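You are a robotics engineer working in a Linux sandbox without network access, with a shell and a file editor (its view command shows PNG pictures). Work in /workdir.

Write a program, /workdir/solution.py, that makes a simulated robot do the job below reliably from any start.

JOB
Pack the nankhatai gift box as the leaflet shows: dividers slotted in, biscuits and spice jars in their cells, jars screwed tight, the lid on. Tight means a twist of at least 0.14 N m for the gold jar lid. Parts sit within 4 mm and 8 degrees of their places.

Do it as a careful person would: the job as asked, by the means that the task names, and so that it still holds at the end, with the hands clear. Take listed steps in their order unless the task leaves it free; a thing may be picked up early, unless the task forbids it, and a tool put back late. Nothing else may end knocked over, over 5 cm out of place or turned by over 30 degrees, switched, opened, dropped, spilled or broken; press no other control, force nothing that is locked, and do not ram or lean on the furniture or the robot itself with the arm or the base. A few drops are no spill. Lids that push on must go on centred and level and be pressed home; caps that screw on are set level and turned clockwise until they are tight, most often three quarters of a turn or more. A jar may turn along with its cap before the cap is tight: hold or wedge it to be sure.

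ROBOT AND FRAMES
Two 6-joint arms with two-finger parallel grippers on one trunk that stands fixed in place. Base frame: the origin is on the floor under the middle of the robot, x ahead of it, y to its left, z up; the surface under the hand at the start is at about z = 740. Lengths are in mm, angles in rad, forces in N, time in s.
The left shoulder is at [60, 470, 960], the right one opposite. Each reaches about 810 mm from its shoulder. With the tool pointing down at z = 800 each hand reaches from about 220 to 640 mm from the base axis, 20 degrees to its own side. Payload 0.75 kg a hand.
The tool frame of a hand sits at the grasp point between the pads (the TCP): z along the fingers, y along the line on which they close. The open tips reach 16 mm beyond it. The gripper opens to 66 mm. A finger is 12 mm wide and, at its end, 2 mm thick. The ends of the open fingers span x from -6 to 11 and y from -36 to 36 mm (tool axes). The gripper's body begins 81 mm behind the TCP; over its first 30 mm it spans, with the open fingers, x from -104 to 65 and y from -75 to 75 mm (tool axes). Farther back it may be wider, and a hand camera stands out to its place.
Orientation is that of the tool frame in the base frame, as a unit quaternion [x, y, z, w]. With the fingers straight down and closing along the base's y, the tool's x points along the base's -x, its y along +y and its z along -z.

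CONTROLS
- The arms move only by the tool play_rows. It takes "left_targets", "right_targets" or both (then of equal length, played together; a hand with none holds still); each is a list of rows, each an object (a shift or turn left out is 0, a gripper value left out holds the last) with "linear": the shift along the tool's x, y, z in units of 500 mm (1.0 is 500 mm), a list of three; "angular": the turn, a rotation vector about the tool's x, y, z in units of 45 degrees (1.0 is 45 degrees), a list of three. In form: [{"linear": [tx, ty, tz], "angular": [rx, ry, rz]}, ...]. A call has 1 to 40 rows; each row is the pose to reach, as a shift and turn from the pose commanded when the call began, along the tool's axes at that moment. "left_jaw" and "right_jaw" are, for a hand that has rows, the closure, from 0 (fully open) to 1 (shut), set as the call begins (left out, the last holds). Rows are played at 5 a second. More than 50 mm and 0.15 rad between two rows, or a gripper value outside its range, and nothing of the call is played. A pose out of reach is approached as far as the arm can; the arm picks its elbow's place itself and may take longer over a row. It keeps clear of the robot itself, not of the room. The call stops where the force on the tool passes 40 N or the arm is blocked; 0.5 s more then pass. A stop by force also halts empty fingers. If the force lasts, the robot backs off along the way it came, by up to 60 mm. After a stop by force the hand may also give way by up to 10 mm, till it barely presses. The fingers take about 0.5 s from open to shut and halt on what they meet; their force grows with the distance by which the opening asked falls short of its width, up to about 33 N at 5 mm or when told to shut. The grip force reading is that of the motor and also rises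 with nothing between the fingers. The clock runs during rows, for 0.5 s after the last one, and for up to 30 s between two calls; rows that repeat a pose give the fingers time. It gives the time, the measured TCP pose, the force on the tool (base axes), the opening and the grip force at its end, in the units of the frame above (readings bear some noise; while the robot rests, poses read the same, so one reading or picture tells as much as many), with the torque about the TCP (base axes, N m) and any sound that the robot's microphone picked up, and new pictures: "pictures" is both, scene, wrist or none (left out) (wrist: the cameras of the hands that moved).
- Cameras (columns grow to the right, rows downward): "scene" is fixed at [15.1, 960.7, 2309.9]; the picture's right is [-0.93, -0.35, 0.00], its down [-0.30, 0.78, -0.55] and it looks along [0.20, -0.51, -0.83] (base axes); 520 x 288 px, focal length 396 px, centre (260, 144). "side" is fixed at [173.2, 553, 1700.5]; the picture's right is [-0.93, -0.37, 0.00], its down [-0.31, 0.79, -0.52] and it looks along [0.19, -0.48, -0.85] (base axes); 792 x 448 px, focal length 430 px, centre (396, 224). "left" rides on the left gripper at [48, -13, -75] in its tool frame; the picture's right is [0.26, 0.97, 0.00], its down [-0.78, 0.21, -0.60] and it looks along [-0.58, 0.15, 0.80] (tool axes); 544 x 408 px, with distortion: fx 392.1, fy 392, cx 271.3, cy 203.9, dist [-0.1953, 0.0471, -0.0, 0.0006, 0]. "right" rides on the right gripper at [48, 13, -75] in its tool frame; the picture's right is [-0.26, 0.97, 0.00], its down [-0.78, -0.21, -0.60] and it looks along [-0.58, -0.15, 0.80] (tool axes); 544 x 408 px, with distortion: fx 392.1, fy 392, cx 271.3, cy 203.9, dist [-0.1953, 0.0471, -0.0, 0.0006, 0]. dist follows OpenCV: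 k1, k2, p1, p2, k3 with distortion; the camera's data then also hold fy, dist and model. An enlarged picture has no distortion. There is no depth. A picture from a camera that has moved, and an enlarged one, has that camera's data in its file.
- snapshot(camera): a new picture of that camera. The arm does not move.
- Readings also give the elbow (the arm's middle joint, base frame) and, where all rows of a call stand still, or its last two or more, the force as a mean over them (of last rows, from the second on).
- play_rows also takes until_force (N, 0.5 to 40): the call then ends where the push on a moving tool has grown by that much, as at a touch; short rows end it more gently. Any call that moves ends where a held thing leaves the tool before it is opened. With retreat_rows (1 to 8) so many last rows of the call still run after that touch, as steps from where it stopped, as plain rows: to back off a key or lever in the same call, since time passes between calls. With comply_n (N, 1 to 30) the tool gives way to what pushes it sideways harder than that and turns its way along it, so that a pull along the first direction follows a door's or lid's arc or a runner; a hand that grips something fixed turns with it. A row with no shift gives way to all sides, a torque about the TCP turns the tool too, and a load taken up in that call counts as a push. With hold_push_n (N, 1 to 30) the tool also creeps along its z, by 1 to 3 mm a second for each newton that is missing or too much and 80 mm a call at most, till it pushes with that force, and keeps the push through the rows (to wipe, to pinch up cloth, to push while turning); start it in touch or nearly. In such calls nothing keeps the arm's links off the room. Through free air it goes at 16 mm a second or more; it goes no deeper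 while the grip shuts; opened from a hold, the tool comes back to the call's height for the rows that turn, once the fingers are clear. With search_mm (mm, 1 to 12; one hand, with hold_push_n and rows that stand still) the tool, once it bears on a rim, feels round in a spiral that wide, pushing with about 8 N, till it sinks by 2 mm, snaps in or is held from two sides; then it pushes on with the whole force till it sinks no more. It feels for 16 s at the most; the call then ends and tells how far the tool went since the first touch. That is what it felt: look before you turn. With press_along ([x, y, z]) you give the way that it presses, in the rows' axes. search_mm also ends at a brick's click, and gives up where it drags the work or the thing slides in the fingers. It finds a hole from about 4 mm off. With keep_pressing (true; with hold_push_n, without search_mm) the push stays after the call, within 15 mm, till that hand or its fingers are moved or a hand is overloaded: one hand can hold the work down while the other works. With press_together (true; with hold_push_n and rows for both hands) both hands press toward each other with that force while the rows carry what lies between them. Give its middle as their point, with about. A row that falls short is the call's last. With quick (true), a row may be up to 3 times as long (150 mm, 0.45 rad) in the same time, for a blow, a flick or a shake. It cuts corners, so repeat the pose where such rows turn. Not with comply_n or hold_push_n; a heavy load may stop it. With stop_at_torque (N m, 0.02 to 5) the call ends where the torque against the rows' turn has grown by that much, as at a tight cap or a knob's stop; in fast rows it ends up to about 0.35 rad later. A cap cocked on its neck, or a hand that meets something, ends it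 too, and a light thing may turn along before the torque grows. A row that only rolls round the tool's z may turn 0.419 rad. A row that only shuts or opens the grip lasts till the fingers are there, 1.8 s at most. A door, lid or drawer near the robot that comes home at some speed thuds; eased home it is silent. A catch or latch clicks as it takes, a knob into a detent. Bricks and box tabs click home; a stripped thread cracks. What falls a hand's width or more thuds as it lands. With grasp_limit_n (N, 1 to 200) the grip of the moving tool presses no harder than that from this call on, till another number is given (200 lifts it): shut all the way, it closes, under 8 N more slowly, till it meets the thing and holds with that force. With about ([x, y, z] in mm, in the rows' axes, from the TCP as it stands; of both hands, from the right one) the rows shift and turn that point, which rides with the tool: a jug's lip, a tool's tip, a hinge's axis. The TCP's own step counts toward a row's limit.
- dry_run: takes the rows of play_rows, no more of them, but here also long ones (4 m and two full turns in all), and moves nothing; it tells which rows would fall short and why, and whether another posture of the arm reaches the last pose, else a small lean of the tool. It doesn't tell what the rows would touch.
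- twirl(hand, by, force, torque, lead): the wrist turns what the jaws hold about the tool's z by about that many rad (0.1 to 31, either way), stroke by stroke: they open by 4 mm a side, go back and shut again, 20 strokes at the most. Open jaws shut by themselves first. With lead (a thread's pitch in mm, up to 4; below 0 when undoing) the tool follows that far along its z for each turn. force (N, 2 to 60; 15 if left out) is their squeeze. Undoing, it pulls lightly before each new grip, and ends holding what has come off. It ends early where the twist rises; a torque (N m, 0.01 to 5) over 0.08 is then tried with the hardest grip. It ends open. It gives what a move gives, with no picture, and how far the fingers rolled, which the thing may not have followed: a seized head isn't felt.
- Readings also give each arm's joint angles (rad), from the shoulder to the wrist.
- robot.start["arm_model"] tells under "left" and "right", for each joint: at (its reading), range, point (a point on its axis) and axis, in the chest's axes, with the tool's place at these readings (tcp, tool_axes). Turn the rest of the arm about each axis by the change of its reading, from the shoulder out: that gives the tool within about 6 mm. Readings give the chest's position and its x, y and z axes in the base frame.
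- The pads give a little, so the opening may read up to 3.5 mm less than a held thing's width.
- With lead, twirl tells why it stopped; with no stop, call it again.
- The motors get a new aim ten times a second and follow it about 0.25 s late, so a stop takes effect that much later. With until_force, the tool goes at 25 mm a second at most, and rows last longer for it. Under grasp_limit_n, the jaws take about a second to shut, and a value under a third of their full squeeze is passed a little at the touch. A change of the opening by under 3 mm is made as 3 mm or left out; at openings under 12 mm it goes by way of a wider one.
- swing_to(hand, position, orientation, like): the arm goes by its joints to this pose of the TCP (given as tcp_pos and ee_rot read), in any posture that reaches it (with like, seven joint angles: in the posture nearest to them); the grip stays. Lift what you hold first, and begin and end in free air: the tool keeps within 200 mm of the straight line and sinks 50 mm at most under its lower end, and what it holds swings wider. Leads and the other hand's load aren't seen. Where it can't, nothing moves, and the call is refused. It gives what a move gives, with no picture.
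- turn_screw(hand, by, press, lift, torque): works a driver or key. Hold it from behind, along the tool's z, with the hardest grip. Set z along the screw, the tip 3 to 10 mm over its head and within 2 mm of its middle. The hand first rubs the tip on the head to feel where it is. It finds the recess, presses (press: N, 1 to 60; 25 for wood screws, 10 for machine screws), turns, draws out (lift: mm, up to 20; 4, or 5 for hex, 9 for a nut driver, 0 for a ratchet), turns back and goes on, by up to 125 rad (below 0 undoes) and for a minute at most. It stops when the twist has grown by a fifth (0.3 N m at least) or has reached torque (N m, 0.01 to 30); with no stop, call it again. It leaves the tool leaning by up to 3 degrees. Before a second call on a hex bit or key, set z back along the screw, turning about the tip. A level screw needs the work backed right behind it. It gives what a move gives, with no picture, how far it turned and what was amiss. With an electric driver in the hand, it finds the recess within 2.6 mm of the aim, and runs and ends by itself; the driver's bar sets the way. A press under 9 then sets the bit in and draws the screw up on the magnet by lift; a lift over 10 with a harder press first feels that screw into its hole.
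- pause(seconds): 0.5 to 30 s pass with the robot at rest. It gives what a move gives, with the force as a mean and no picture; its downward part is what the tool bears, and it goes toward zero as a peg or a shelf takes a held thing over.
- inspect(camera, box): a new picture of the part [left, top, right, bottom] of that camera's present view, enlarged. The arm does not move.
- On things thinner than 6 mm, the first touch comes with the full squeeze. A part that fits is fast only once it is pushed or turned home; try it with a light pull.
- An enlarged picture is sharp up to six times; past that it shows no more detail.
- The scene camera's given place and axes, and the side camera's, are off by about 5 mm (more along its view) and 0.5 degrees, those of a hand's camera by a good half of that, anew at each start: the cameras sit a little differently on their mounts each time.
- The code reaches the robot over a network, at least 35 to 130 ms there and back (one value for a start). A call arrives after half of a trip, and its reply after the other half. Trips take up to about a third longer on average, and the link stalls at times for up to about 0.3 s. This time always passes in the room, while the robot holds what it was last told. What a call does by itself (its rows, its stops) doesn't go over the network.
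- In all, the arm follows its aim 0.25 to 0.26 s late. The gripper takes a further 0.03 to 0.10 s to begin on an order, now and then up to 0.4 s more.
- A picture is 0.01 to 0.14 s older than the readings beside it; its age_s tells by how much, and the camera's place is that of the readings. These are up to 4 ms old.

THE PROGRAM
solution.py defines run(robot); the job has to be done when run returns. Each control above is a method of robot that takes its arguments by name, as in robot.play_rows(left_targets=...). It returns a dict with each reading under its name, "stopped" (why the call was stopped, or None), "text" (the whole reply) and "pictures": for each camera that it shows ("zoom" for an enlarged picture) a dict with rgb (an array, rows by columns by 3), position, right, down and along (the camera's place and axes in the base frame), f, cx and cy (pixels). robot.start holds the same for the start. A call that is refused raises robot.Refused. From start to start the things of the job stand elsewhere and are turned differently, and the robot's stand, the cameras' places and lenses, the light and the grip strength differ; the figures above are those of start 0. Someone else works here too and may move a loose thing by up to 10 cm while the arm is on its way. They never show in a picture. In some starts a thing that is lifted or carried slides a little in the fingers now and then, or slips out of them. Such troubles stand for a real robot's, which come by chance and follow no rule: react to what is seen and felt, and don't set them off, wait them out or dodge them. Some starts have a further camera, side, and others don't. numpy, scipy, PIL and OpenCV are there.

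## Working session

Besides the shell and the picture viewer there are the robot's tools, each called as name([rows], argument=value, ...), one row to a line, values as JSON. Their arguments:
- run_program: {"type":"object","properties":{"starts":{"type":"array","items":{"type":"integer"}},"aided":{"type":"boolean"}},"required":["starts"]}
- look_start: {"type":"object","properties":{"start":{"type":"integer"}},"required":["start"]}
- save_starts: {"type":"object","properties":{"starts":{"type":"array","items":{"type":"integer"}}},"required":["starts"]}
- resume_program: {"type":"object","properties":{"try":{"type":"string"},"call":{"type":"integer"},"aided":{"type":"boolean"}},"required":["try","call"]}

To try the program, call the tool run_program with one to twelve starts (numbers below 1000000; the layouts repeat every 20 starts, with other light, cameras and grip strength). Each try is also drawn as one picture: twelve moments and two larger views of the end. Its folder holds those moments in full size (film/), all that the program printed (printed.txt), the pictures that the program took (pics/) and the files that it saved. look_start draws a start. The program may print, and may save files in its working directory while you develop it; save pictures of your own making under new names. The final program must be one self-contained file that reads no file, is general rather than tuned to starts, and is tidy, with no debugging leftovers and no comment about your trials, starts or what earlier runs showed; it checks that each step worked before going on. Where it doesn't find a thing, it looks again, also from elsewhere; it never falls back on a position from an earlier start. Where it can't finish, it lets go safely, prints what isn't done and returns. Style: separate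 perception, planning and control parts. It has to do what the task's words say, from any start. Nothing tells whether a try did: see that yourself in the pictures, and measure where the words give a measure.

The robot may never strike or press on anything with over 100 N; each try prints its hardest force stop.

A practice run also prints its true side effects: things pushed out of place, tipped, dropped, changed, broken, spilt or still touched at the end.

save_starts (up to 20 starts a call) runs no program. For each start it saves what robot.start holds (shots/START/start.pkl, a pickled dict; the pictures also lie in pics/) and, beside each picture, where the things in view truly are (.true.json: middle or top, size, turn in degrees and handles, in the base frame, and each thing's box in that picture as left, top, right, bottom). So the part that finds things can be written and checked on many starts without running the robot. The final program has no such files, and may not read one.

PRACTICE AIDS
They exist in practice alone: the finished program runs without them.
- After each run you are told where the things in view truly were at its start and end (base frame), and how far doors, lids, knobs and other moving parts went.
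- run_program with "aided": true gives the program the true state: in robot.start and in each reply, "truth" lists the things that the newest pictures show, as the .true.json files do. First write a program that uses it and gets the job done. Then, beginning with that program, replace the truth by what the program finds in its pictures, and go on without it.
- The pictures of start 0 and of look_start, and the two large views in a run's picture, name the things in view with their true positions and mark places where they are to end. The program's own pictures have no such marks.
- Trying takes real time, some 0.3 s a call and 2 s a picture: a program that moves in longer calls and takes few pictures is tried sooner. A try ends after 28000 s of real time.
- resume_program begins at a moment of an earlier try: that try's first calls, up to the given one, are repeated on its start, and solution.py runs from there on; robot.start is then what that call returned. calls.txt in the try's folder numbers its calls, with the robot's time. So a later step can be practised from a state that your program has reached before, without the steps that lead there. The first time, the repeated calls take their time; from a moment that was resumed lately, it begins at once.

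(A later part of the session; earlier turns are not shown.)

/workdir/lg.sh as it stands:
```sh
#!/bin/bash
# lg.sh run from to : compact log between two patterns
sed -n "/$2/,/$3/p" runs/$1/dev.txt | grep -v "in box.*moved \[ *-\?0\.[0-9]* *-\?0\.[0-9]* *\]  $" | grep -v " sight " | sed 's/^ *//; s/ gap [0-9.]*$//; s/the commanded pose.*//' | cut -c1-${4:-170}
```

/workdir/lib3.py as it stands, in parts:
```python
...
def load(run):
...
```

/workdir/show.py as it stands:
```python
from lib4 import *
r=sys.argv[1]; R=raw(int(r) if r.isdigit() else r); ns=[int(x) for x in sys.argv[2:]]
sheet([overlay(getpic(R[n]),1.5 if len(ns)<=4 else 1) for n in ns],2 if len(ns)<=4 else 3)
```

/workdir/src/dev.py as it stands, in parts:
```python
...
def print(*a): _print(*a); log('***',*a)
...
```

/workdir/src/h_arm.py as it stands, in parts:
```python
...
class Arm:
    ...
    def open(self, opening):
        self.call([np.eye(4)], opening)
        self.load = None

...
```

View /workdir/v/o1.png

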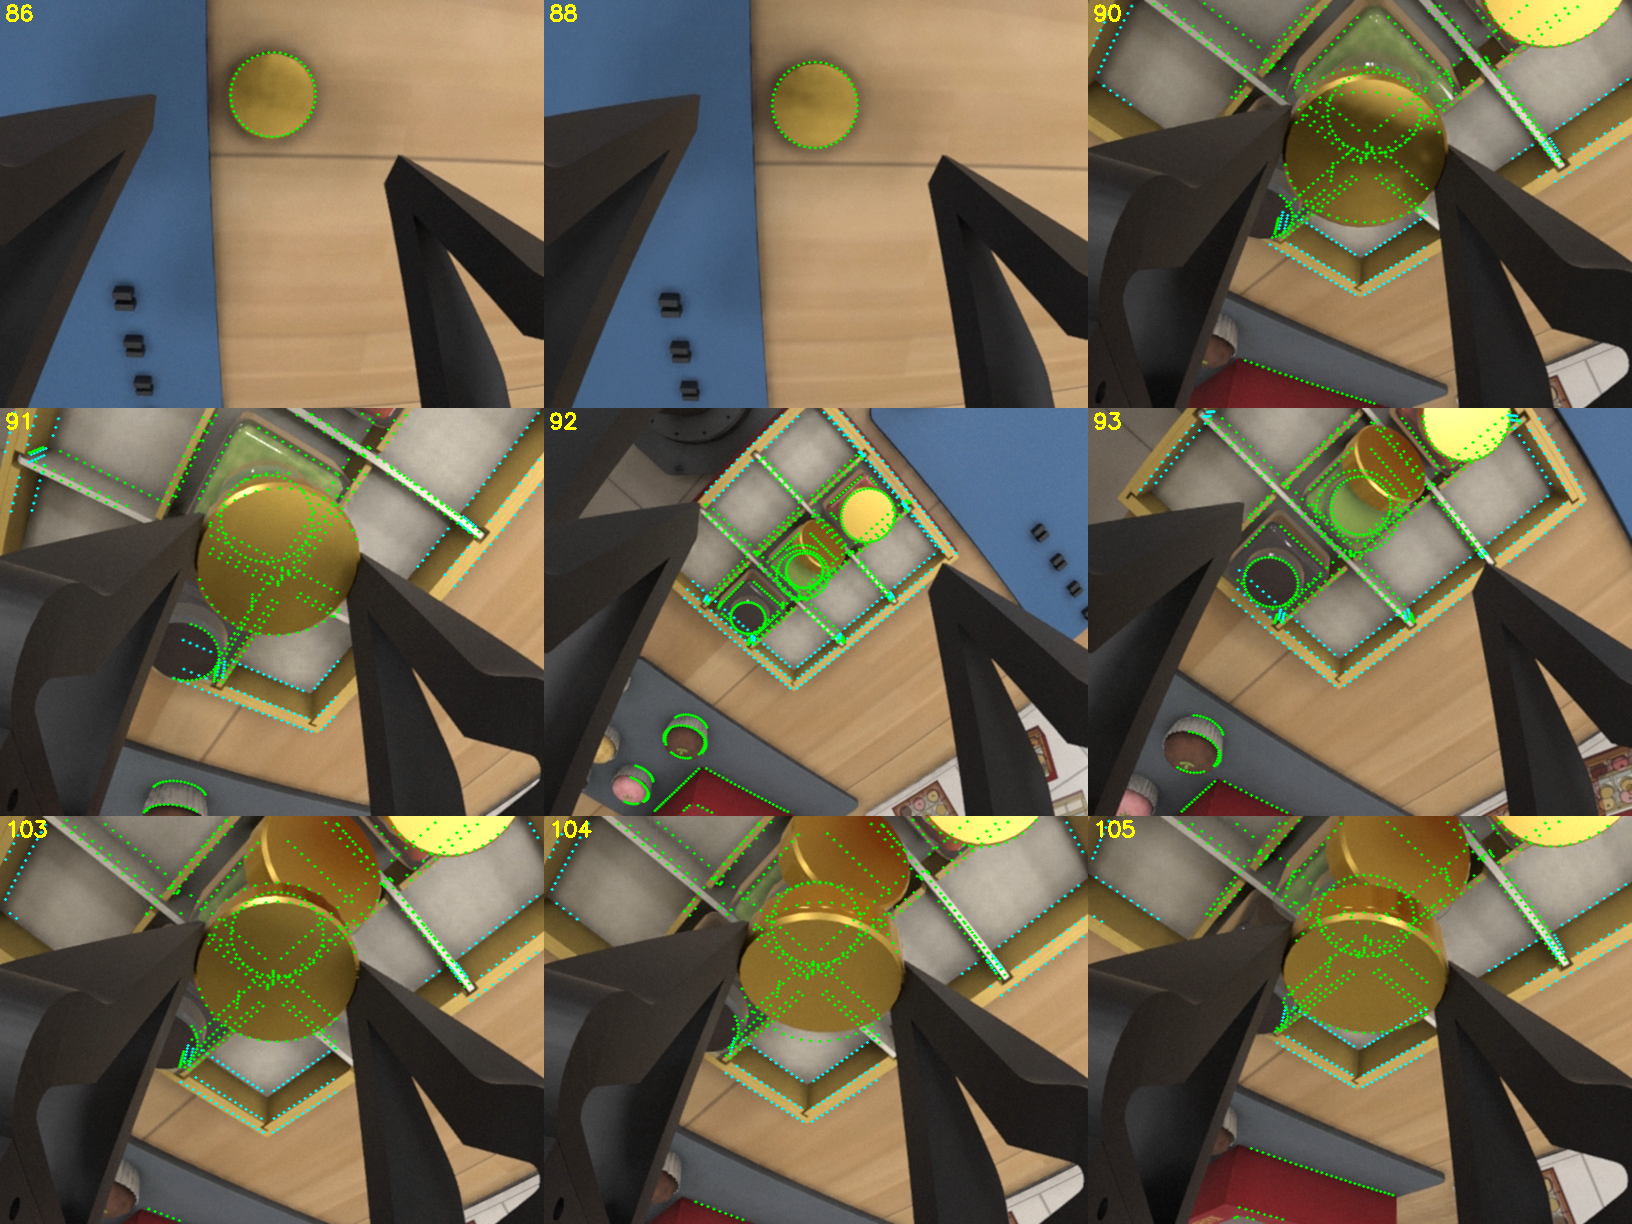

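```bash
cd /workdir; for s in 80 82 86; do echo "=== $s"; ./lg.sh 031_start$s "STEP [789] " "STEP 1[012] " 130 | grep -v "^p[0-9]* box\|locate\|shut" | awk '/STEP 1[012]/{exit} {print}' ; done
```

```text
=== 80
STEP 7 lid on the saffron jar call 261 t 469 real 614
p75 resting 44/48 [-4.5 -0.8 2.8 0.0 -0.0 -0.3] z 751.9
p76 refit jar lid 50/55 [0.8 0.6 -3.3 -0.1 0.1 0.0] 
move c266 [0.4 -0.2 -0.2 0.0 -0.1 -0.2] e2.40 tilt 0
move c267 [-0.6 0.0 -0.4 0.2 0.2 -0.0] e2.40 tilt 0
move c269 [-0.3 -0.1 -0.2 -0.0 -0.1 0.0] e2.40 tilt 0
p77 held 33/44 [-0.5 -0.1 -0.5 0.0 -0.0 -0.0] 35/41 [0.2 -0.3 -1.3 0.0 -2.9 -0.0] 
move c272 [1.2 0.7 1.9 -0.4 -0.2 -0.0] e1.61 tilt 0
move c273 [-1.0 0.8 -1.3 0.4 0.5 0.1] e1.61 tilt 0
move c274 [0.2 -0.5 -1.0 0.2 -0.1 0.3] e1.61 tilt 0
move c275 [0.6 -1.5 2.3 -0.3 -0.4 -0.3] e1.61 tilt 0
press 2.5 [-1.2 0.5 -2.2 -0.1 0.4 -0.0] [-1.9, 2.8, 6.1]
lower True [-0.6 -1.2 0.2 -0.3 0.0 -0.3]
p78 in box saffron jar 10/13 [0.4 1.6 0.2 0.0 0.0 0.9] moved [ 0.5 -1.3] BAD 
STEP 8 lid on the pistachio jar call 281 t 498 real 648
p79 resting 48/48 [-4.2 -0.9 2.3 0.0 0.0 -0.6] z 751.4
p80 refit jar lid 43/55 [1.0 0.2 -2.5 0.1 0.4 0.0] 
move c286 [-0.4 0.2 -0.3 -0.1 0.0 -0.2] e2.32 tilt 0
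move c287 [-0.5 0.9 -0.9 0.2 0.1 0.4] e2.32 tilt 0
move c289 [-0.6 0.4 -1.5 -0.0 -0.0 -0.2] e2.32 tilt 0
p81 held 30/44 [0.3 -0.2 0.1 0.0 -0.0 0.0] 34/38 [1.4 -0.5 -1.0 0.1 -3.5 0.0] 
p82 held 33/38 [0.0 -0.0 -0.0 0.0 0.0 0.0] 33/41 [0.7 -0.1 -0.9 0.0 1.6 0.0] 
move c294 [1.0 0.3 -0.0 -0.2 0.1 0.5] e1.26 tilt 3
move c295 [0.8 -0.8 3.1 -0.2 -0.3 0.2] e1.26 tilt 3
press 2.5 [-0.0 0.3 -0.6 0.0 0.0 -0.3] [2.8, -4.3, 12.7]
press 2.5 [0.1 -0.0 -0.1 0.0 -0.1 -0.2] [-2.1, 4.2, 15.2]
lower True [1.1 -0.6 2.4 -0.2 -0.4 -0.3]
p83 in box pistachio jar 15/16 [1.1 2.7 -0.0 0.0 0.0 -0.1] moved [ 0.5 -1.3]  
p83 in box jar lid 36/53 [1.1 1.8 -0.4 0.0 -0.0 -0.3] moved [ 1.6 -1.5]  
STEP 9 lid on the clove jar call 302 t 527 real 685
p84 resting 48/48 [-3.0 -1.2 1.8 -2.6 3.8 -0.5] z 750.5
p85 refit jar lid 40/53 [0.9 0.9 -0.9 0.4 -0.2 -0.0] 
move c307 [2.0 0.9 -0.4 -0.2 -0.1 0.2] e2.09 tilt 4
move c308 [-1.3 -0.3 -0.8 0.1 0.3 -0.2] e2.09 tilt 4
move c310 [0.1 0.6 0.2 0.5 -0.1 0.0] e2.08 tilt 4
p86 held 22/44 [-0.2 -0.1 0.5 0.0 0.0 0.0] 30/44 [-1.0 -0.0 1.9 -0.1 -0.8 -0.0] 
move c313 [0.9 -0.2 -1.0 -0.1 0.1 -0.0] e0.96 tilt 1
move c314 [0.5 0.4 0.9 0.1 0.1 0.3] e0.97 tilt 1
press 2.5 [-0.3 -0.3 -1.2 0.1 -0.3 -0.0] [-2.4, 3.6, 6.8]
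lower True [0.2 0.1 -0.3 0.1 -0.2 0.3]
p87 in box pistachio jar 53/83 [1.4 3.5 -0.0 0.0 0.0 -0.9] moved [-1.1  0.8]  
p87 in box clove jar 27/32 [-4.4 -0.4 -0.1 -0.0 -0.0 0.6] moved [-0.9  1.8]  
=== 82
STEP 8 lid on the pistachio jar call 239 t 409 real 586
p72 resting 48/48 [-0.9 -0.7 2.6 10.4 -11.2 0.5] z 744.1
p73 refit jar lid 29/58 [-0.6 -0.9 -1.6 -0.1 0.2 0.0] BAD
p74 resting 48/48 [0.3 0.7 1.3 -5.8 0.5 0.0] z 745.0
p75 refit jar lid 29/48 [0.1 -0.5 -0.1 0.6 -0.1 0.0] 
move c248 [-2.1 0.2 -3.0 -0.4 0.7 0.0] e1.78 tilt 5
move c249 [0.5 -0.1 0.7 0.1 -0.0 -0.2] e1.78 tilt 5
move c251 [0.5 -1.1 0.7 -0.2 -0.2 0.0] e1.77 tilt 5
p76 held 29/44 [1.0 -0.2 0.4 -0.0 -0.0 0.0] 28/36 [-0.4 -0.4 2.4 -0.4 -5.5 -0.0] 
move c254 [1.9 1.4 0.9 0.1 0.2 0.2] e1.20 tilt 0
move c255 [3.2 -0.6 0.3 -0.5 -0.3 -0.0] e1.21 tilt 0
move c256 [-1.7 -0.2 0.8 0.1 0.1 0.1] e1.21 tilt 0
move c257 [-0.7 0.1 2.9 0.1 -0.2 -0.0] e1.22 tilt 0
press 2.5 [0.7 -0.9 -0.8 -0.3 -0.3 -0.1] [1.7, -1.8, 11.3]
press 2.5 [-0.1 0.2 -2.2 0.1 0.2 -0.2] [1.6, -2.1, 13.4]
lower True [-0.0 -0.6 -0.1 -0.1 -0.2 -0.4]
p77 in box pistachio jar 16/19 [2.5 1.0 -0.4 -0.0 -0.0 0.5] moved [0.1 1.1]  
p77 in box jar lid 34/53 [1.2 -3.2 -0.2 -0.0 -0.0 -0.4] moved [ 1.4 -1.5]  
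STEP 7 lid on the saffron jar call 264 t 452 real 638
p78 resting 48/48 [-1.7 0.5 2.8 -0.0 0.0 -0.3] z 751.7
p79 refit jar lid 47/49 [-1.2 0.8 0.1 -0.2 0.5 -0.0] 
move c269 [-0.2 -0.2 -0.2 -0.1 -0.0 0.3] e2.03 tilt 1
move c270 [-0.3 -0.2 -0.7 -0.3 -0.1 -0.2] e2.04 tilt 1
move c272 [-0.8 1.5 -0.9 0.6 0.6 -0.1] e2.03 tilt 0
p80 held 33/43 [1.1 -0.6 0.4 -0.0 -0.0 -0.0] 36/42 [0.1 -0.5 1.7 -0.2 -2.3 -0.0] 
move c275 [1.2 0.6 -1.6 0.1 0.3 0.3] e1.43 tilt 0
move c276 [1.3 0.6 -1.5 0.1 0.3 0.0] e1.43 tilt 0
move c277 [-1.5 -0.4 0.1 -0.1 -0.3 -0.4] e1.45 tilt 0
move c278 [0.1 -2.0 4.9 -0.5 -0.4 0.2] e1.45 tilt 0
press 2.5 [0.0 0.5 -0.5 -0.1 0.3 0.3] [-3.8, 6.2, 9.8]
press 2.5 [0.3 0.3 -0.2 -0.0 -0.0 0.0] [-2.3, 1.8, 13.0]
lower False [0.4 -1.5 4.2 -0.6 -0.1 0.5]
*** The jar lid has caught on something.
p81 held 10/44 [-0.4 0.5 0.1 0.0 0.0 0.0] 31/48 [-1.2 0.1 3.9 -0.2 6.0 0.0] 
p82 held 33/48 [-0.0 0.0 0.0 -0.0 -0.0 0.0] 31/49 [-0.2 0.1 0.3 -0.1 -0.3 0.0] 
move c287 [-0.5 0.0 1.7 -0.4 -0.0 0.2] e1.57 tilt 6
move c288 [0.7 -0.0 0.1 -0.2 -0.2 -0.1] e1.57 tilt 6
press 2.5 [-0.0 0.3 -1.4 0.2 0.1 -0.1] [-0.9, 1.8, 5.7]
lower True [0.7 0.3 -1.3 0.0 -0.0 -0.2]
p83 in box saffron jar 12/15 [4.6 -1.3 0.0 0.0 -0.0 -0.3] moved [1.9 1.3] BAD 
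p83 in box jar lid 26/48 [1.6 0.0 0.4 -0.0 -0.0 -0.2] moved [0.3 0.2] BAD 
STEP 9 lid on the clove jar call 294 t 488 real 688
p84 resting 48/48 [-2.2 0.3 3.5 1.5 4.5 0.6] z 751.9
p85 refit jar lid 38/57 [-0.4 -0.0 -0.9 -0.6 -0.9 0.0] 
move c299 [0.2 0.6 -0.4 0.0 -0.1 -0.1] e2.31 tilt 3
move c300 [-0.3 0.5 -0.7 -0.1 0.0 0.2] e2.32 tilt 3
move c302 [-1.4 0.2 -0.6 0.1 0.0 -0.4] e2.32 tilt 3
p86 held 30/47 [-0.7 -0.3 0.3 -0.0 0.0 0.0] 29/42 [-2.4 -0.6 3.0 -0.2 -9.0 -0.0] 
move c305 [1.7 -2.2 3.4 -0.4 -0.4 0.1] e1.04 tilt 6
move c306 [-0.8 0.9 -2.0 0.2 0.1 -0.1] e1.06 tilt 6
move c307 [0.5 -0.5 0.5 0.0 0.1 0.1] e1.05 tilt 6
move c308 [1.6 -1.4 4.5 -0.4 -0.1 0.0] e1.05 tilt 6
press 2.5 [0.3 -0.3 -0.3 0.1 -0.2 -0.0] [-0.5, 0.4, 12.2]
press 2.5 [-0.6 0.3 -2.8 -0.2 0.2 -0.0] [-4.0, 3.8, 12.8]
lower True [1.4 -1.6 1.4 -0.5 -0.1 -0.0]
p87 in box saffron jar 42/72 [4.6 -1.7 0.0 0.0 -0.0 0.2] moved [0.6 1.1]  
=== 86
STEP 7 lid on the saffron jar call 261 t 469 real 628
p74 resting 48/48 [-2.2 -0.3 4.0 -2.4 -13.8 -1.3] z 750.0
p75 refit jar lid 47/48 [-2.4 -0.6 0.8 0.3 -0.4 0.1] 
move c266 [0.7 1.0 0.4 -0.2 -0.1 0.4] e2.31 tilt 8
move c267 [-0.8 0.1 -0.5 0.2 -0.1 0.0] e2.30 tilt 8
move c269 [0.4 -0.4 0.0 -0.0 0.0 -0.1] e2.29 tilt 9
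p76 held 30/36 [-0.5 -0.6 0.6 0.0 0.1 0.0] 34/36 [-0.7 -0.7 1.0 -0.1 0.5 -0.0] 
move c272 [-1.6 -0.1 0.2 0.3 0.1 -0.2] e1.35 tilt 6
move c273 [0.5 -1.9 -0.3 -0.1 -0.2 -0.1] e1.34 tilt 6
move c274 [0.2 -1.6 0.5 -0.0 -0.1 0.1] e1.34 tilt 6
move c275 [-0.5 -0.8 3.4 -0.3 -0.1 -0.2] e1.35 tilt 6
press 2.5 [0.5 0.8 -0.9 0.0 -0.0 0.2] [1.6, -1.6, 7.3]
press 2.5 [0.1 0.6 -1.4 -0.1 0.0 0.0] [-3.7, 3.3, 12.1]
lower True [0.1 0.5 1.1 -0.4 -0.1 0.0]
p77 in box saffron jar 12/13 [-0.6 3.0 0.2 0.0 0.0 0.1] moved [ 0.1 -0. ] BAD 
STEP 8 lid on the pistachio jar call 282 t 498 real 664
p78 resting 48/48 [-2.3 -1.3 4.9 0.0 0.0 -0.5] z 752.3
p79 refit jar lid 46/54 [-1.1 1.0 -0.8 -0.3 -0.2 0.0] 
move c287 [-0.2 -0.7 0.5 -0.3 -0.0 0.2] e2.35 tilt 0
move c288 [-0.2 1.2 -0.2 0.4 -0.0 0.3] e2.36 tilt 0
move c290 [-1.6 0.5 -2.1 0.1 0.1 -0.1] e2.36 tilt 0
p80 held 32/43 [0.7 -0.7 0.2 0.0 -0.0 0.0] 33/40 [-1.4 -0.7 2.8 -0.2 -3.8 -0.0] 
move c293 [3.5 -1.1 1.8 0.2 0.0 0.2] e1.16 tilt 0
move c294 [0.9 1.1 -1.6 0.2 -0.1 -0.0] e1.18 tilt 0
move c295 [-0.5 -0.1 -1.1 0.1 0.1 -0.2] e1.18 tilt 0
move c296 [0.6 -1.8 6.4 -0.4 -0.2 -0.1] e1.18 tilt 0
press 2.5 [0.3 -0.1 -1.4 -0.2 -0.0 0.3] [2.4, -1.8, 10.4]
press 2.5 [0.1 0.1 -0.0 0.3 0.3 -0.0] [-5.1, 4.3, 11.8]
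lower False [1.0 -1.9 5.0 -0.3 0.0 0.2]
*** The jar lid has caught on something.
p81 held 14/43 [-0.8 0.1 -0.2 0.0 0.0 0.0] 36/50 [-0.7 0.3 4.1 -0.1 8.5 0.0] 
p82 held 37/50 [-0.0 0.1 -0.0 -0.0 -0.0 0.0] 37/50 [-0.0 0.1 -0.0 -0.1 -0.1 0.0] 
move c305 [-0.2 0.7 0.2 0.2 0.1 0.2] e1.39 tilt 8
move c306 [1.3 -0.5 2.5 -0.0 -0.2 0.2] e1.39 tilt 8
press 2.5 [-1.6 1.0 -3.6 -0.0 0.4 -0.1] [0.3, -2.3, 5.1]
lower True [-0.3 0.5 -1.1 -0.1 0.2 0.1]
p83 in box pistachio jar 13/16 [4.6 -1.7 0.4 0.0 0.0 -1.4] moved [-1.6 -2.1] BAD 
p83 in box jar lid 33/55 [-0.6 0.1 0.1 0.0 -0.0 0.1] moved [-0.1  1.5]  
STEP 9 lid on the clove jar call 312 t 539 real 716
p84 resting 48/48 [-2.2 -1.0 4.2 0.0 0.0 -0.4] z 751.6
p85 refit jar lid 55/58 [0.4 -0.1 -2.4 0.1 0.4 -0.0] 
move c317 [-0.5 -0.4 0.0 -0.2 -0.3 0.0] e2.36 tilt 6
move c318 [-0.7 0.1 -0.2 0.2 0.0 -0.1] e2.36 tilt 6
move c320 [0.1 -0.2 -0.5 -0.3 0.2 -0.2] e2.35 tilt 5
p86 held 34/47 [0.4 -0.4 0.1 0.0 0.0 -0.0] 30/44 [-0.5 -0.5 1.6 -0.2 -5.7 0.0] 
move c323 [1.1 -1.5 0.8 -0.2 0.2 0.1] e0.99 tilt 6
move c324 [1.6 -0.5 -0.2 0.1 -0.1 -0.1] e0.99 tilt 6
move c325 [0.2 1.6 -2.6 0.3 0.1 0.1] e1.01 tilt 6
move c326 [0.2 0.8 1.3 0.1 0.0 0.1] e1.01 tilt 6
press 2.5 [0.5 -0.5 -0.9 -0.3 0.0 -0.0] [-1.0, 4.0, 4.6]
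lower True [0.7 0.2 0.4 -0.1 0.0 0.1]
p87 in box clove jar 19/22 [-3.3 -5.2 0.0 -0.0 -0.0 -0.5] moved [-0.3  1.2]  
```

```bash
cd /workdir; nproc; free -g | head -2; ./lg.sh 031_start82 "STEP 1[012] " "END" 200 | grep -v "^p[0-9]* box\|shut" | cut -c1-140 | head -120
```

```text
2
               total        used        free      shared  buff/cache   available
Mem:               3           0           3           0           0           3
STEP 11 pistachio jar screwed tight call 315 t 516 real 726
p88 refit jar lid 40/51 [1.0 -1.5 3.8 0.2 0.3 0.0] 
move c318 [-0.6 1.4 -2.3 0.4 0.5 0.3] e1.21 tilt 0
press 10 [-0.4 1.1 -3.7 0.3 0.2 0.5] [1.3, -2.3, 13.4]
stroke True 2.61:6/3 2.36:8/7 2.11:7/3 1.86:9/0 1.61:10/2 1.36:9/5 1.11:9/7 0.86:4/5 0.61:5/3 0.37:12/4 0.11:10/5 -0.13:15/13 -0.19:13/10 -0
move c342 [-0.4 1.0 -3.5 0.0 -0.1 0.3] e1.21 tilt 0
p89 in box pistachio jar 45/84 [5.8 -2.7 -0.4 -0.0 0.0 0.2] moved [ 2.  -0.2]  OFF
p90 in box pistachio jar 39/64 [6.1 -2.0 -0.4 -0.0 -0.0 -3.2] moved [0.3 0.7]  OFF
p91 in box pistachio jar 62/85 [6.6 -1.2 -0.3 -0.0 -0.0 -3.2] moved [0.5 0.8]  OFF
*** The pistachio jar isn't in its place.
STEP 5 pistachio jar in its place call 348 t 561 real 808
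locate left pistachio jar [399.3  65.9 746. ]
p92 resting 59/65 [-1.7 0.5 5.6 -0.0 -0.0 2.2] z 751.6
p93 refit pistachio jar 58/63 [-1.6 -1.0 0.0 0.5 1.6 -1.3] 
move c353 [-1.6 0.1 1.5 0.0 -0.1 0.2] e0.93 tilt 14
move c354 [1.0 -1.5 2.6 -0.2 -0.2 -0.0] e0.94 tilt 14
move c356 [-2.3 2.2 -6.8 0.8 0.7 -0.1] e0.92 tilt 14
p94 held 35/50 [-0.3 -0.7 1.0 -0.1 -0.1 -0.0] 42/50 [-5.2 -0.5 1.8 -0.1 -5.5 -0.2] 
p95 held 38/49 [-0.1 -0.1 0.1 -0.0 0.0 0.0] 41/50 [-0.0 -0.1 0.2 -0.1 0.1 0.1] 
move c361 [1.0 -0.4 2.7 0.0 -0.0 -0.1] e1.47 tilt 17
move c362 [1.3 0.4 -0.1 -0.1 -0.5 0.2] e1.48 tilt 17
move c363 [-0.7 0.6 -0.7 -0.0 -0.0 0.0] e1.48 tilt 17
move c364 [-1.0 -0.5 0.7 0.1 0.2 -0.1] e1.48 tilt 17
move c365 [0.5 -0.5 2.8 -0.1 -0.3 -0.0] e1.49 tilt 17
press 1.5 [0.3 0.2 -0.5 -0.2 -0.0 0.3] [1.8, -1.8, 5.4]
press 1.5 [0.2 0.2 -0.3 -0.0 0.1 -0.0] [0.6, -2.5, 10.6]
lower True [1.2 -0.3 2.1 -0.2 -0.2 0.3]
STEP 10 saffron jar screwed tight call 372 t 599 real 855
p97 refit jar lid 33/55 [-0.2 -1.3 2.0 0.1 0.4 -0.0] 
move c375 [-0.3 0.4 0.7 -0.2 -0.0 0.3] e1.46 tilt 0
press 10 [0.0 0.9 -5.5 0.1 0.2 0.2] [2.6, -4.5, 13.2]
stroke True 2.60:1/8 2.36:11/12 2.30:8/4 2.08:35/29 2.00:17/24 1.95:25/21 1.90:36/34 1.83:31/34
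move c390 [-1.6 1.9 -3.9 0.3 0.3 -0.1] e1.46 tilt 1
p98 in box saffron jar 46/73 [6.1 -3.0 0.0 0.0 -0.0 0.2] moved [ 1.4 -1.2]  OFF
p99 in box saffron jar 35/65 [6.2 -3.6 0.0 0.0 -0.0 0.2] moved [ 0.1 -0.6]  OFF
p100 in box saffron jar 45/78 [6.9 -3.6 0.1 0.0 -0.0 0.2] moved [0.7 0. ]  OFF
*** The saffron jar isn't in its place.
STEP 4 saffron jar in its place call 396 t 634 real 914
locate left saffron jar [337.1  64.9 746.4]
p101 resting 53/57 [-1.8 -1.3 6.6 -7.7 -3.2 -4.8] z 753.4
p102 refit saffron jar 40/64 [-1.2 0.5 -0.8 0.7 0.1 0.6] 
move c401 [1.3 0.0 3.6 -0.7 -0.3 0.1] e1.52 tilt 7
move c402 [-1.7 1.2 -2.7 0.4 0.3 -0.2] e1.51 tilt 7
move c404 [-0.6 1.2 -3.5 0.4 0.0 0.0] e1.49 tilt 7
p103 held 18/53 [0.1 -0.7 0.7 -0.0 0.0 -0.1] 25/58 [1.3 -0.8 1.1 -0.4 2.8 -0.1] BAD
move c407 [-0.5 -1.1 -1.0 -0.0 -0.0 0.0] e1.36 tilt 6
move c408 [0.5 2.5 -3.1 0.3 0.3 -0.0] e1.37 tilt 6
move c409 [-0.5 1.6 -0.9 0.1 0.1 -0.1] e1.37 tilt 6
move c410 [0.6 -1.8 3.3 -0.5 -0.3 0.5] e1.37 tilt 6
move c411 [1.7 -3.5 6.6 -0.9 -0.7 0.3] e1.37 tilt 6
wiggle [1.6 -4.3 6.2 -0.5 -0.6 0.1]
move c413 [1.6 -4.4 5.7 -0.7 -0.6 0.3] e1.36 tilt 6
press 1.5 [0.2 -0.0 -0.4 -0.2 0.2 0.0] [-2.0, 2.6, 7.6]
press 1.5 [0.0 0.1 -1.0 -0.2 -0.1 0.0] [2.8, -4.8, 9.1]
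lower False [2.2 -5.0 4.3 -1.1 -0.5 0.3]
*** The saffron jar has caught on something.
p104 held 31/50 [0.5 -0.6 0.2 -0.1 0.0 0.0] 33/54 [4.6 -0.3 -1.5 -0.7 3.7 -0.1] 
move c420 [-1.5 -0.9 -0.7 0.2 -0.0 -0.2] e1.36 tilt 6
move c421 [-0.4 0.3 -2.1 -0.0 0.2 -0.1] e1.36 tilt 6
move c422 [0.3 0.4 0.7 0.1 0.1 -0.1] e1.36 tilt 6
move c423 [0.9 -0.3 3.9 -0.2 -0.1 -0.0] e1.37 tilt 6
press 1.5 [0.1 0.0 -0.2 -0.0 -0.0 0.0] [-2.1, 4.9, 8.3]
press 1.5 [0.1 -0.1 -0.2 0.1 -0.1 0.1] [-0.2, -1.0, 9.6]
lower False [1.2 -0.4 3.5 -0.1 -0.2 0.1]
*** The saffron jar has caught on something.
p105 held 33/50 [0.3 0.0 -0.3 -0.1 0.0 0.1] 35/55 [3.5 0.0 -1.6 -0.3 2.9 -0.2] 
move c430 [0.5 -0.5 0.7 -0.0 -0.0 -0.1] e1.35 tilt 6
move c431 [-0.2 0.2 -1.1 -0.0 0.1 0.1] e1.36 tilt 6
move c432 [0.1 -0.3 3.9 -0.1 0.0 0.1] e1.37 tilt 6
press 1.5 [0.5 -0.8 -0.9 -0.3 -0.4 0.2] [1.7, -1.7, 14.1]
press 1.5 [0.0 -0.1 -0.0 0.0 -0.2 -0.1] [-0.6, 0.6, 13.6]
lower True [0.9 -1.4 3.0 -0.4 -0.5 0.2]
p106 in box saffron jar 43/73 [2.1 -1.3 0.2 0.0 0.0 1.1] moved [ 1.3 -0. ]  
STEP 12 clove jar screwed tight call 439 t 695 real 1004
p107 refit jar lid 41/53 [0.4 -1.2 3.7 0.1 0.4 0.0] 
move c442 [-0.8 0.2 -0.2 -0.1 0.2 0.3] e0.84 tilt 0
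press 10 [-1.1 1.9 -7.8 0.6 0.6 0.1] [-3.3, 4.2, 15.5]
stroke True 2.62:15/16 2.56:19/18 2.49:10/13 2.44:15/9 2.37:12/11 2.32:20/23 2.27:26/24 2.20:16/16 2.15:25/26 2.09:24/25 2.04:39/34 1.99:49/
move c461 [-2.2 1.3 -6.3 0.5 0.6 -0.3] e0.83 tilt 2
p108 in box clove jar 50/88 [4.0 -4.0 -0.4 -0.0 -0.0 0.0] moved [-1.   0.9]  OFF
p109 in box clove jar 29/72 [2.7 -4.3 -0.4 -0.0 -0.0 -2.8] moved [-1.4 -0.3] BAD OFF
p110 in box clove jar 56/80 [3.6 -2.7 -0.4 -0.0 -0.0 5.5] moved [-0.4  1.3]  OFF
*** The clove jar isn't in its place.
STEP 6 clove jar in its place call 467 t 736 real 1076
locate left clove jar [459.8  62.4 745.9]
p111 resting 57/72 [-3.4 1.1 8.0 -0.0 0.0 -7.4] z 753.9
p112 refit clove jar 51/70 [1.1 0.8 -1.7 -0.3 0.5 0.1] 
move c472 [0.9 -0.3 4.0 -0.4 -0.4 0.1] e1.01 tilt 6
move c473 [-2.7 1.3 -3.8 0.1 0.9 -0.3] e1.02 tilt 6
move c475 [-0.4 0.8 -3.4 0.2 0.1 -0.1] e1.01 tilt 6
p113 held 21/65 [1.0 0.1 0.8 -0.0 0.0 0.0] 41/59 [2.7 -0.7 0.4 -0.8 1.9 -0.1] 
p115 search_box None
p117 search_box None
p119 search_box None
*** Trouble: the box is not to be found.
*** Not done: 10 steps, from 'clove jar in its place' on.
END calls 500 pics 120 t 789 real 1159
```

```bash
cd /workdir; python3 - <<'EOF'
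import json,glob
f=sorted(glob.glob('shots/3/pics/*scene*.true.json'))[0]
d=json.load(open(f)); print(type(d))
for t in (d if isinstance(d,list) else d.get('things',d)): print(str(t)[:260])
EOF
python3 show.py 031_start82 88 89 91 97 100 107 108 110 113
```

```text
<class 'dict'>
{'name': 'gift box', 'centre': [513.0, -26.0, 753.0], 'size': [212.0, 197.0, 27.0], 'yaw': 83.0, 'tilt': 0, 'foot_top_z': [740.0, 767.0], 'box': [208, 128, 267, 160]}
{'name': 'long divider', 'centre': [480.0, 250.0, 758.0], 'size': [192.0, 3.0, 21.0], 'yaw': -90.0, 'tilt': 0, 'foot_top_z': [748.0, 769.0], 'box': [181, 167, 215, 194]}
{'name': 'long divider', 'centre': [520.0, 250.0, 758.0], 'size': [192.0, 3.0, 21.0], 'yaw': -90.0, 'tilt': 0, 'foot_top_z': [748.0, 769.0], 'box': [175, 163, 209, 189]}
{'name': 'short divider', 'centre': [560.0, 250.0, 758.0], 'size': [177.0, 3.0, 21.0], 'yaw': -90.0, 'tilt': 180, 'foot_top_z': [748.0, 769.0], 'box': [171, 159, 202, 183]}
{'name': 'short divider', 'centre': [600.0, 250.0, 758.0], 'size': [177.0, 3.0, 21.0], 'yaw': -90.0, 'tilt': 180, 'foot_top_z': [748.0, 769.0], 'box': [165, 155, 196, 179]}
{'name': 'square saffron jar', 'centre': [419.0, 258.0, 770.0], 'size': [46.0, 46.0, 44.0], 'yaw': -73.0, 'tilt': 0, 'foot_top_z': [748.0, 792.0], 'box': [199, 181, 213, 195]}
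{'name': 'square pistachio jar', 'centre': [410.0, 170.0, 770.0], 'size': [46.0, 46.0, 44.0], 'yaw': -90.0, 'tilt': 0, 'foot_top_z': [748.0, 792.0], 'box': [215, 172, 222, 183]}
{'name': 'square clove jar', 'centre': [458.0, 409.0, 762.0], 'size': [46.0, 46.0, 44.0], 'yaw': -81.0, 'tilt': 0, 'foot_top_z': [740.0, 784.0], 'box': [165, 197, 181, 213]}
{'name': 'cardamom biscuit case', 'centre': [305.0, -487.0, 756.0], 'size': [49.0, 49.0, 33.0], 'yaw': 104.0, 'tilt': 0, 'foot_top_z': [740.0, 773.0], 'box': [323, 114, 333, 123]}
{'name': 'rose biscuit case', 'centre': [282.0, -222.0, 762.0], 'size': [49.0, 49.0, 33.0], 'yaw': -97.0, 'tilt': 18, 'foot_top_z': [738.0, 787.0], 'box': [295, 141, 305, 151]}
{'name': 'cocoa biscuit case', 'centre': [326.0, -391.0, 764.0], 'size': [49.0, 49.0, 33.0], 'yaw': -88.0, 'tilt': 0, 'foot_top_z': [748.0, 781.0], 'box': [309, 120, 319, 129]}
{'name': 'cocoa biscuit case', 'centre': [392.0, -225.0, 764.0], 'size': [49.0, 49.0, 33.0], 'yaw': -88.0, 'tilt': 0, 'foot_top_z': [748.0, 781.0], 'box': [278, 130, 288, 140]}
{'name': 'rose biscuit case', 'centre': [391.0, -341.0, 764.0], 'size': [49.0, 49.0, 33.0], 'yaw': 96.0, 'tilt': 0, 'foot_top_z': [748.0, 781.0], 'box': [293, 119, 303, 128]}
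{'name': 'cardamom biscuit case', 'centre': [324.0, -309.0, 764.0], 'size': [49.0, 49.0, 33.0], 'yaw': -88.0, 'tilt': 0, 'foot_top_z': [748.0, 781.0], 'box': [299, 128, 309, 137]}
{'name': 'gift box lid', 'centre': [542.0, -359.0, 786.0], 'size': [211.0, 196.0, 76.0], 'yaw': -86.0, 'tilt': 0, 'foot_top_z': [748.0, 824.0], 'box': [255, 86, 305, 129]}
{'name': 'gold jar lid', 'centre': [359.0, 401.0, 746.0], 'size': [42.0, 42.0, 12.0], 'yaw': 180.0, 'tilt': 0, 'foot_top_z': [740.0, 752.0], 'box': [185, 214, 196, 224]}
```

View /workdir/v/o.png

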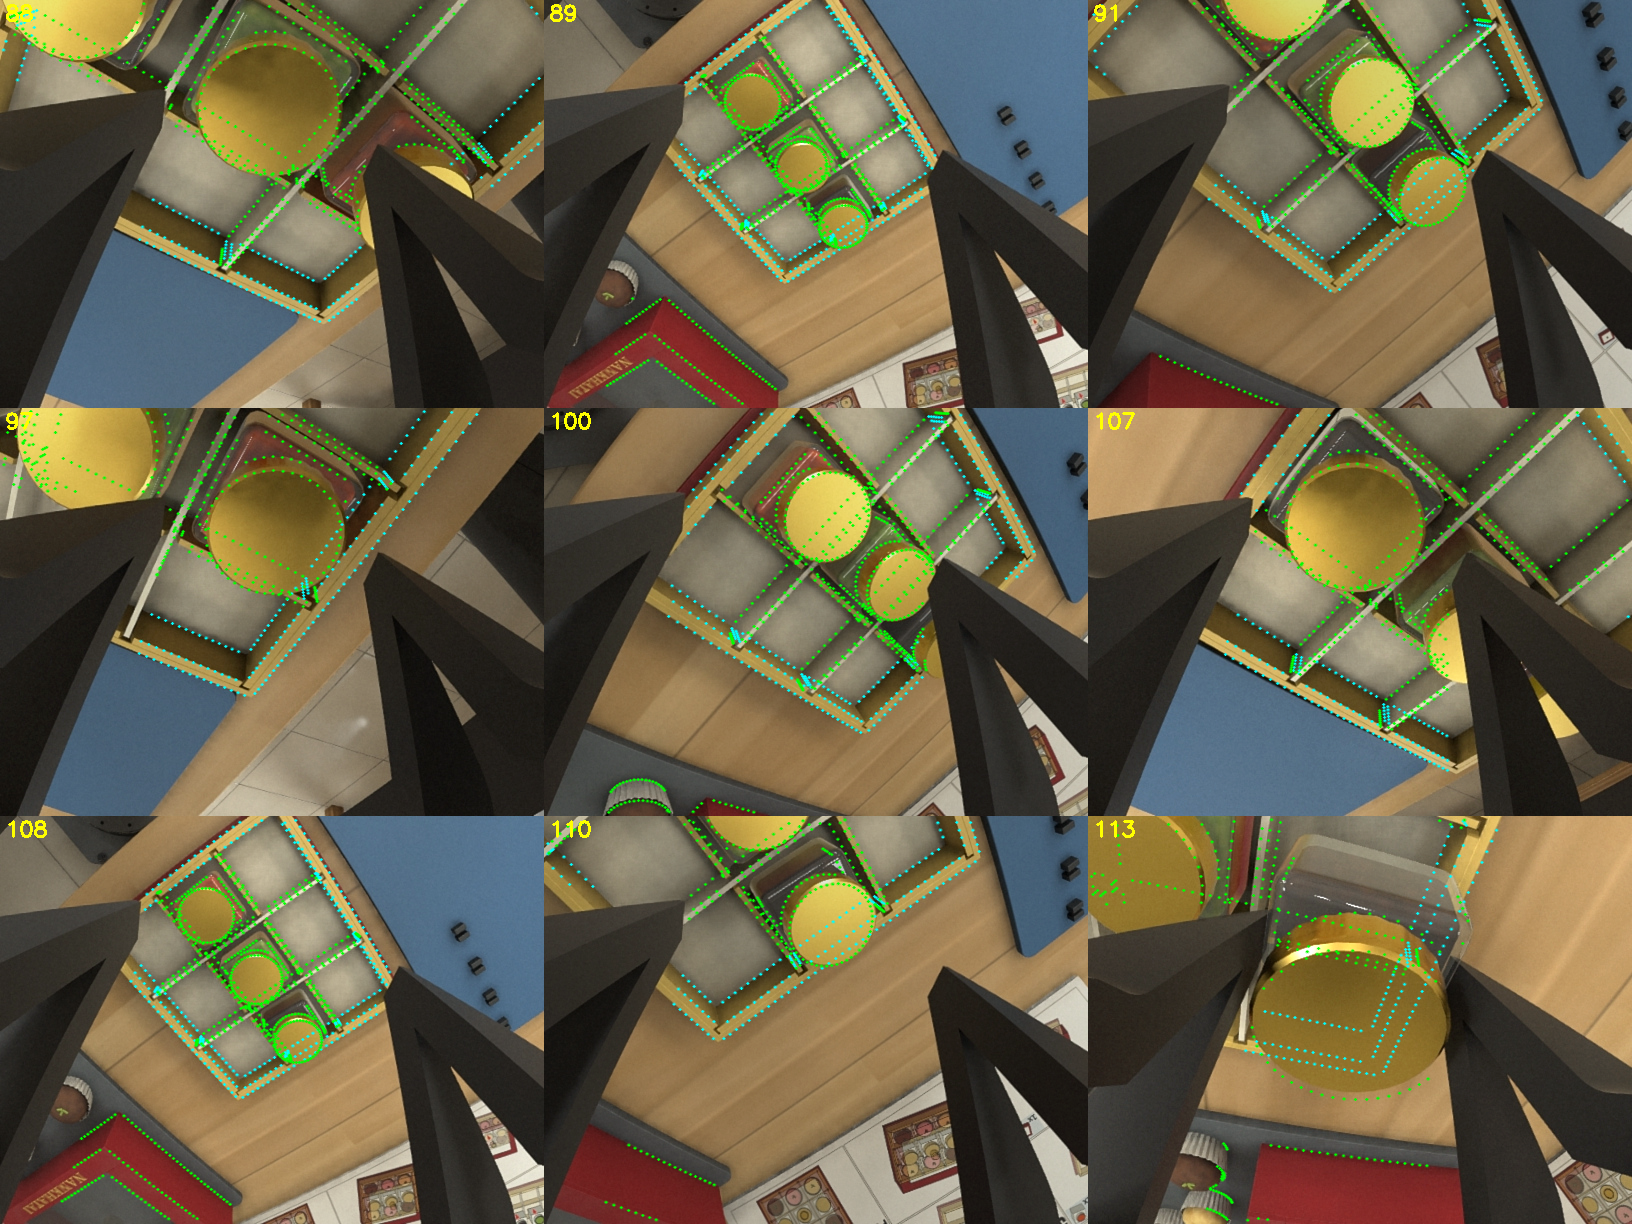

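```bash
cd /workdir; for s in 82 80 86; do echo "=== $s"; grep -A12 "STEP 1[012] " runs/031_start$s/dev.txt | grep "STEP\|refit jar\|press 10\|stroke\|shut\|OFF" | sed 's/^ *//' | python3 -c "
import sys,re
for l in sys.stdin:
    if l.startswith('stroke'):
        w=l.split(); print(w[0],w[1],len(w)-2,' '.join(w[2:5]),'..',' '.join(w[-9:]))
    else: print(l.rstrip()[:120])
"; done; python3 -c "
from PIL import Image
im=Image.open('/workdir/runs/031_start82/film.png'); print(im.size)"; ls runs/031_start82/film
```

```text
=== 82
STEP 11 pistachio jar screwed tight call 315 t 516 real 726
p88 refit jar lid 40/51 [1.0 -1.5 3.8 0.2 0.3 0.0]
shut c319 40.8 [1.7 -1.6 -0.2 -0.6 -0.5 0.0]
press 10 [-0.4 1.1 -3.7 0.3 0.2 0.5] [1.3, -2.3, 13.4]
stroke True 17 2.61:6/3 2.36:8/7 2.11:7/3 .. 0.61:5/3 0.37:12/4 0.11:10/5 -0.13:15/13 -0.19:13/10 -0.25:18/20 -0.30:29/25 -0.35:36/27 -0.40:43/29
p89 in box pistachio jar 45/84 [5.8 -2.7 -0.4 -0.0 0.0 0.2] moved [ 2.  -0.2]  OFF
p90 in box pistachio jar 39/64 [6.1 -2.0 -0.4 -0.0 -0.0 -3.2] moved [0.3 0.7]  OFF
p91 in box pistachio jar 62/85 [6.6 -1.2 -0.3 -0.0 -0.0 -3.2] moved [0.5 0.8]  OFF
STEP 10 saffron jar screwed tight call 372 t 599 real 855
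p97 refit jar lid 33/55 [-0.2 -1.3 2.0 0.1 0.4 -0.0]
shut c376 41.1 [-0.2 0.0 -0.2 -0.0 -0.0 -0.3]
press 10 [0.0 0.9 -5.5 0.1 0.2 0.2] [2.6, -4.5, 13.2]
stroke True 8 2.60:1/8 2.36:11/12 2.30:8/4 .. True 2.60:1/8 2.36:11/12 2.30:8/4 2.08:35/29 2.00:17/24 1.95:25/21 1.90:36/34 1.83:31/34
p98 in box saffron jar 46/73 [6.1 -3.0 0.0 0.0 -0.0 0.2] moved [ 1.4 -1.2]  OFF
p99 in box saffron jar 35/65 [6.2 -3.6 0.0 0.0 -0.0 0.2] moved [ 0.1 -0.6]  OFF
STEP 12 clove jar screwed tight call 439 t 695 real 1004
p107 refit jar lid 41/53 [0.4 -1.2 3.7 0.1 0.4 0.0]
shut c443 41.0 [-0.0 0.1 -0.2 0.0 -0.2 0.0]
press 10 [-1.1 1.9 -7.8 0.6 0.6 0.1] [-3.3, 4.2, 15.5]
stroke True 12 2.62:15/16 2.56:19/18 2.49:10/13 .. 2.44:15/9 2.37:12/11 2.32:20/23 2.27:26/24 2.20:16/16 2.15:25/26 2.09:24/25 2.04:39/34 1.99:49/44
p108 in box clove jar 50/88 [4.0 -4.0 -0.4 -0.0 -0.0 0.0] moved [-1.   0.9]  OFF
p109 in box clove jar 29/72 [2.7 -4.3 -0.4 -0.0 -0.0 -2.8] moved [-1.4 -0.3] BAD OFF
=== 80
STEP 10 saffron jar screwed tight call 320 t 556 real 719
p88 refit jar lid 40/54 [0.7 -1.0 3.7 0.3 0.2 -0.0]
shut c324 41.0 [0.3 -0.7 -0.4 -0.2 -0.1 0.1]
press 10 [-0.2 0.3 -2.8 0.1 -0.2 -0.0] [3.6, -4.4, 16.7]
stroke True 23 2.60:4/-1 2.36:7/0 2.10:6/1 .. -0.90:6/-1 -1.14:8/-5 -1.39:12/-1 -1.63:23/10 -1.69:22/9 -1.74:32/12 -1.80:36/19 -1.84:47/28 -1.90:51/38
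p89 in box saffron jar 57/70 [3.9 2.8 0.2 0.0 0.0 0.1] moved [ 2.3 -3.2]  OFF
p90 in box saffron jar 47/64 [3.9 2.7 0.2 -0.0 0.0 -1.5] moved [-0.1 -0. ]  OFF
p91 in box saffron jar 66/86 [3.8 3.8 0.2 -0.0 0.0 -0.2] moved [1.1 0.1]  OFF
STEP 11 pistachio jar screwed tight call 379 t 645 real 857
p96 refit jar lid 36/54 [0.1 -2.3 3.4 0.2 0.3 -0.0]
shut c383 41.0 [-0.2 0.2 -0.2 -0.0 0.2 0.0]
press 10 [0.1 0.1 -1.6 0.1 -0.2 -0.0] [1.3, -1.8, 17.0]
stroke True 21 2.61:2/-1 2.36:4/-1 2.11:9/3 .. 0.39:27/16 0.33:23/18 0.27:24/14 0.21:27/24 0.15:31/23 0.08:21/21 0.03:28/25 -0.03:29/29 -0.08:34/30
STEP 12 clove jar screwed tight call 412 t 693 real 944
p98 refit jar lid 46/54 [1.2 -1.5 3.5 0.2 0.3 0.0]
shut c416 40.7 [-0.3 -0.3 -0.2 -0.0 -0.0 -0.0]
press 10 [0.1 -0.1 -2.5 -0.1 -0.2 -0.0] [0.8, 0.6, 15.4]
stroke True 28 2.61:10/6 2.36:6/6 2.11:14/3 .. -1.94:16/13 -1.99:26/18 -2.05:27/17 -2.11:28/21 -2.17:32/24 -2.23:31/20 -2.29:30/16 -2.34:42/37 -2.39:47/42
STEP 18 cocoa biscuit in its place call 452 t 756 real 1068
=== 86
STEP 10 saffron jar screwed tight call 332 t 568 real 748
p88 refit jar lid 32/53 [0.4 -0.4 2.1 0.0 0.0 -0.0]
shut c336 40.6 [0.3 0.6 -0.5 0.1 -0.2 0.0]
press 10 [0.2 0.1 -1.0 -0.1 0.2 0.0] [1.3, -2.4, 20.0]
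stroke False 24 2.61:4/8 2.37:10/8 2.11:6/6 .. -1.13:14/5 -1.38:13/7 -1.64:9/11 -1.89:9/3 -2.13:18/8 -2.19:15/9 -2.25:14/6 -2.50:13/3 -2.76:9/3
shut c367 40.9 [-0.1 0.5 -0.3 -0.3 -0.1 0.1]
press 10 [0.4 0.5 -0.3 0.1 0.1 0.2] [3.7, -4.9, 8.8]
stroke True 8 2.61:8/7 2.36:7/6 2.12:14/10 .. True 2.61:8/7 2.36:7/6 2.12:14/10 2.07:24/21 2.01:24/14 1.95:21/27 1.90:33/31 1.83:30/32
STEP 11 pistachio jar screwed tight call 383 t 650 real 893
p90 refit jar lid 37/54 [0.5 -0.3 0.4 -0.1 0.1 -0.0]
shut c387 40.9 [0.1 0.1 -0.2 -0.0 0.2 0.2]
press 10 [0.3 -0.2 -1.3 -0.1 0.1 0.2] [-3.4, 1.8, 18.5]
stroke False 23 2.60:-2/5 2.36:9/8 2.11:5/2 .. -0.90:-4/6 -1.14:2/8 -1.39:1/6 -1.64:3/4 -1.89:2/5 -2.14:5/9 -2.39:2/4 -2.64:5/5 -2.89:6/4
shut c417 40.9 [-0.3 0.2 -0.2 0.0 -0.0 0.0]
press 10 [-0.2 0.3 -0.3 0.1 0.1 0.0] [4.2, -5.1, 10.9]
stroke True 11 2.62:8/8 2.37:13/14 2.31:13/11 .. 2.31:13/11 2.25:13/16 2.21:28/20 2.14:23/22 2.09:28/24 2.03:34/29 1.96:26/27 1.93:48/36 1.86:44/41
STEP 12 clove jar screwed tight call 461 t 766 real 1095
p99 refit jar lid 43/54 [0.8 0.6 4.2 -0.3 0.1 0.0]
shut c466 40.3 [0.4 0.4 -0.2 0.3 0.0 -0.2]
press 10 [0.4 0.1 -1.6 -0.3 0.0 0.2] [-5.6, -6.0, 17.7]
STEP 12 clove jar screwed tight call 481 t 804 real 1149
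shut c486 7.5 [-0.1 -0.0 -0.9 -0.0 0.1 0.0]
p103 refit jar lid 41/54 [-0.2 -1.1 0.1 -0.1 0.1 -0.0]
shut c496 40.9 [-0.3 0.1 -0.4 0.2 0.0 0.1]
(1280, 1000)
00_0s.png
01_27s.png
02_57s.png
03_102s.png
04_131s.png
05_194s.png
06_243s.png
07_311s.png
08_387s.png
09_535s.png
10_665s.png
11_789s.png
```

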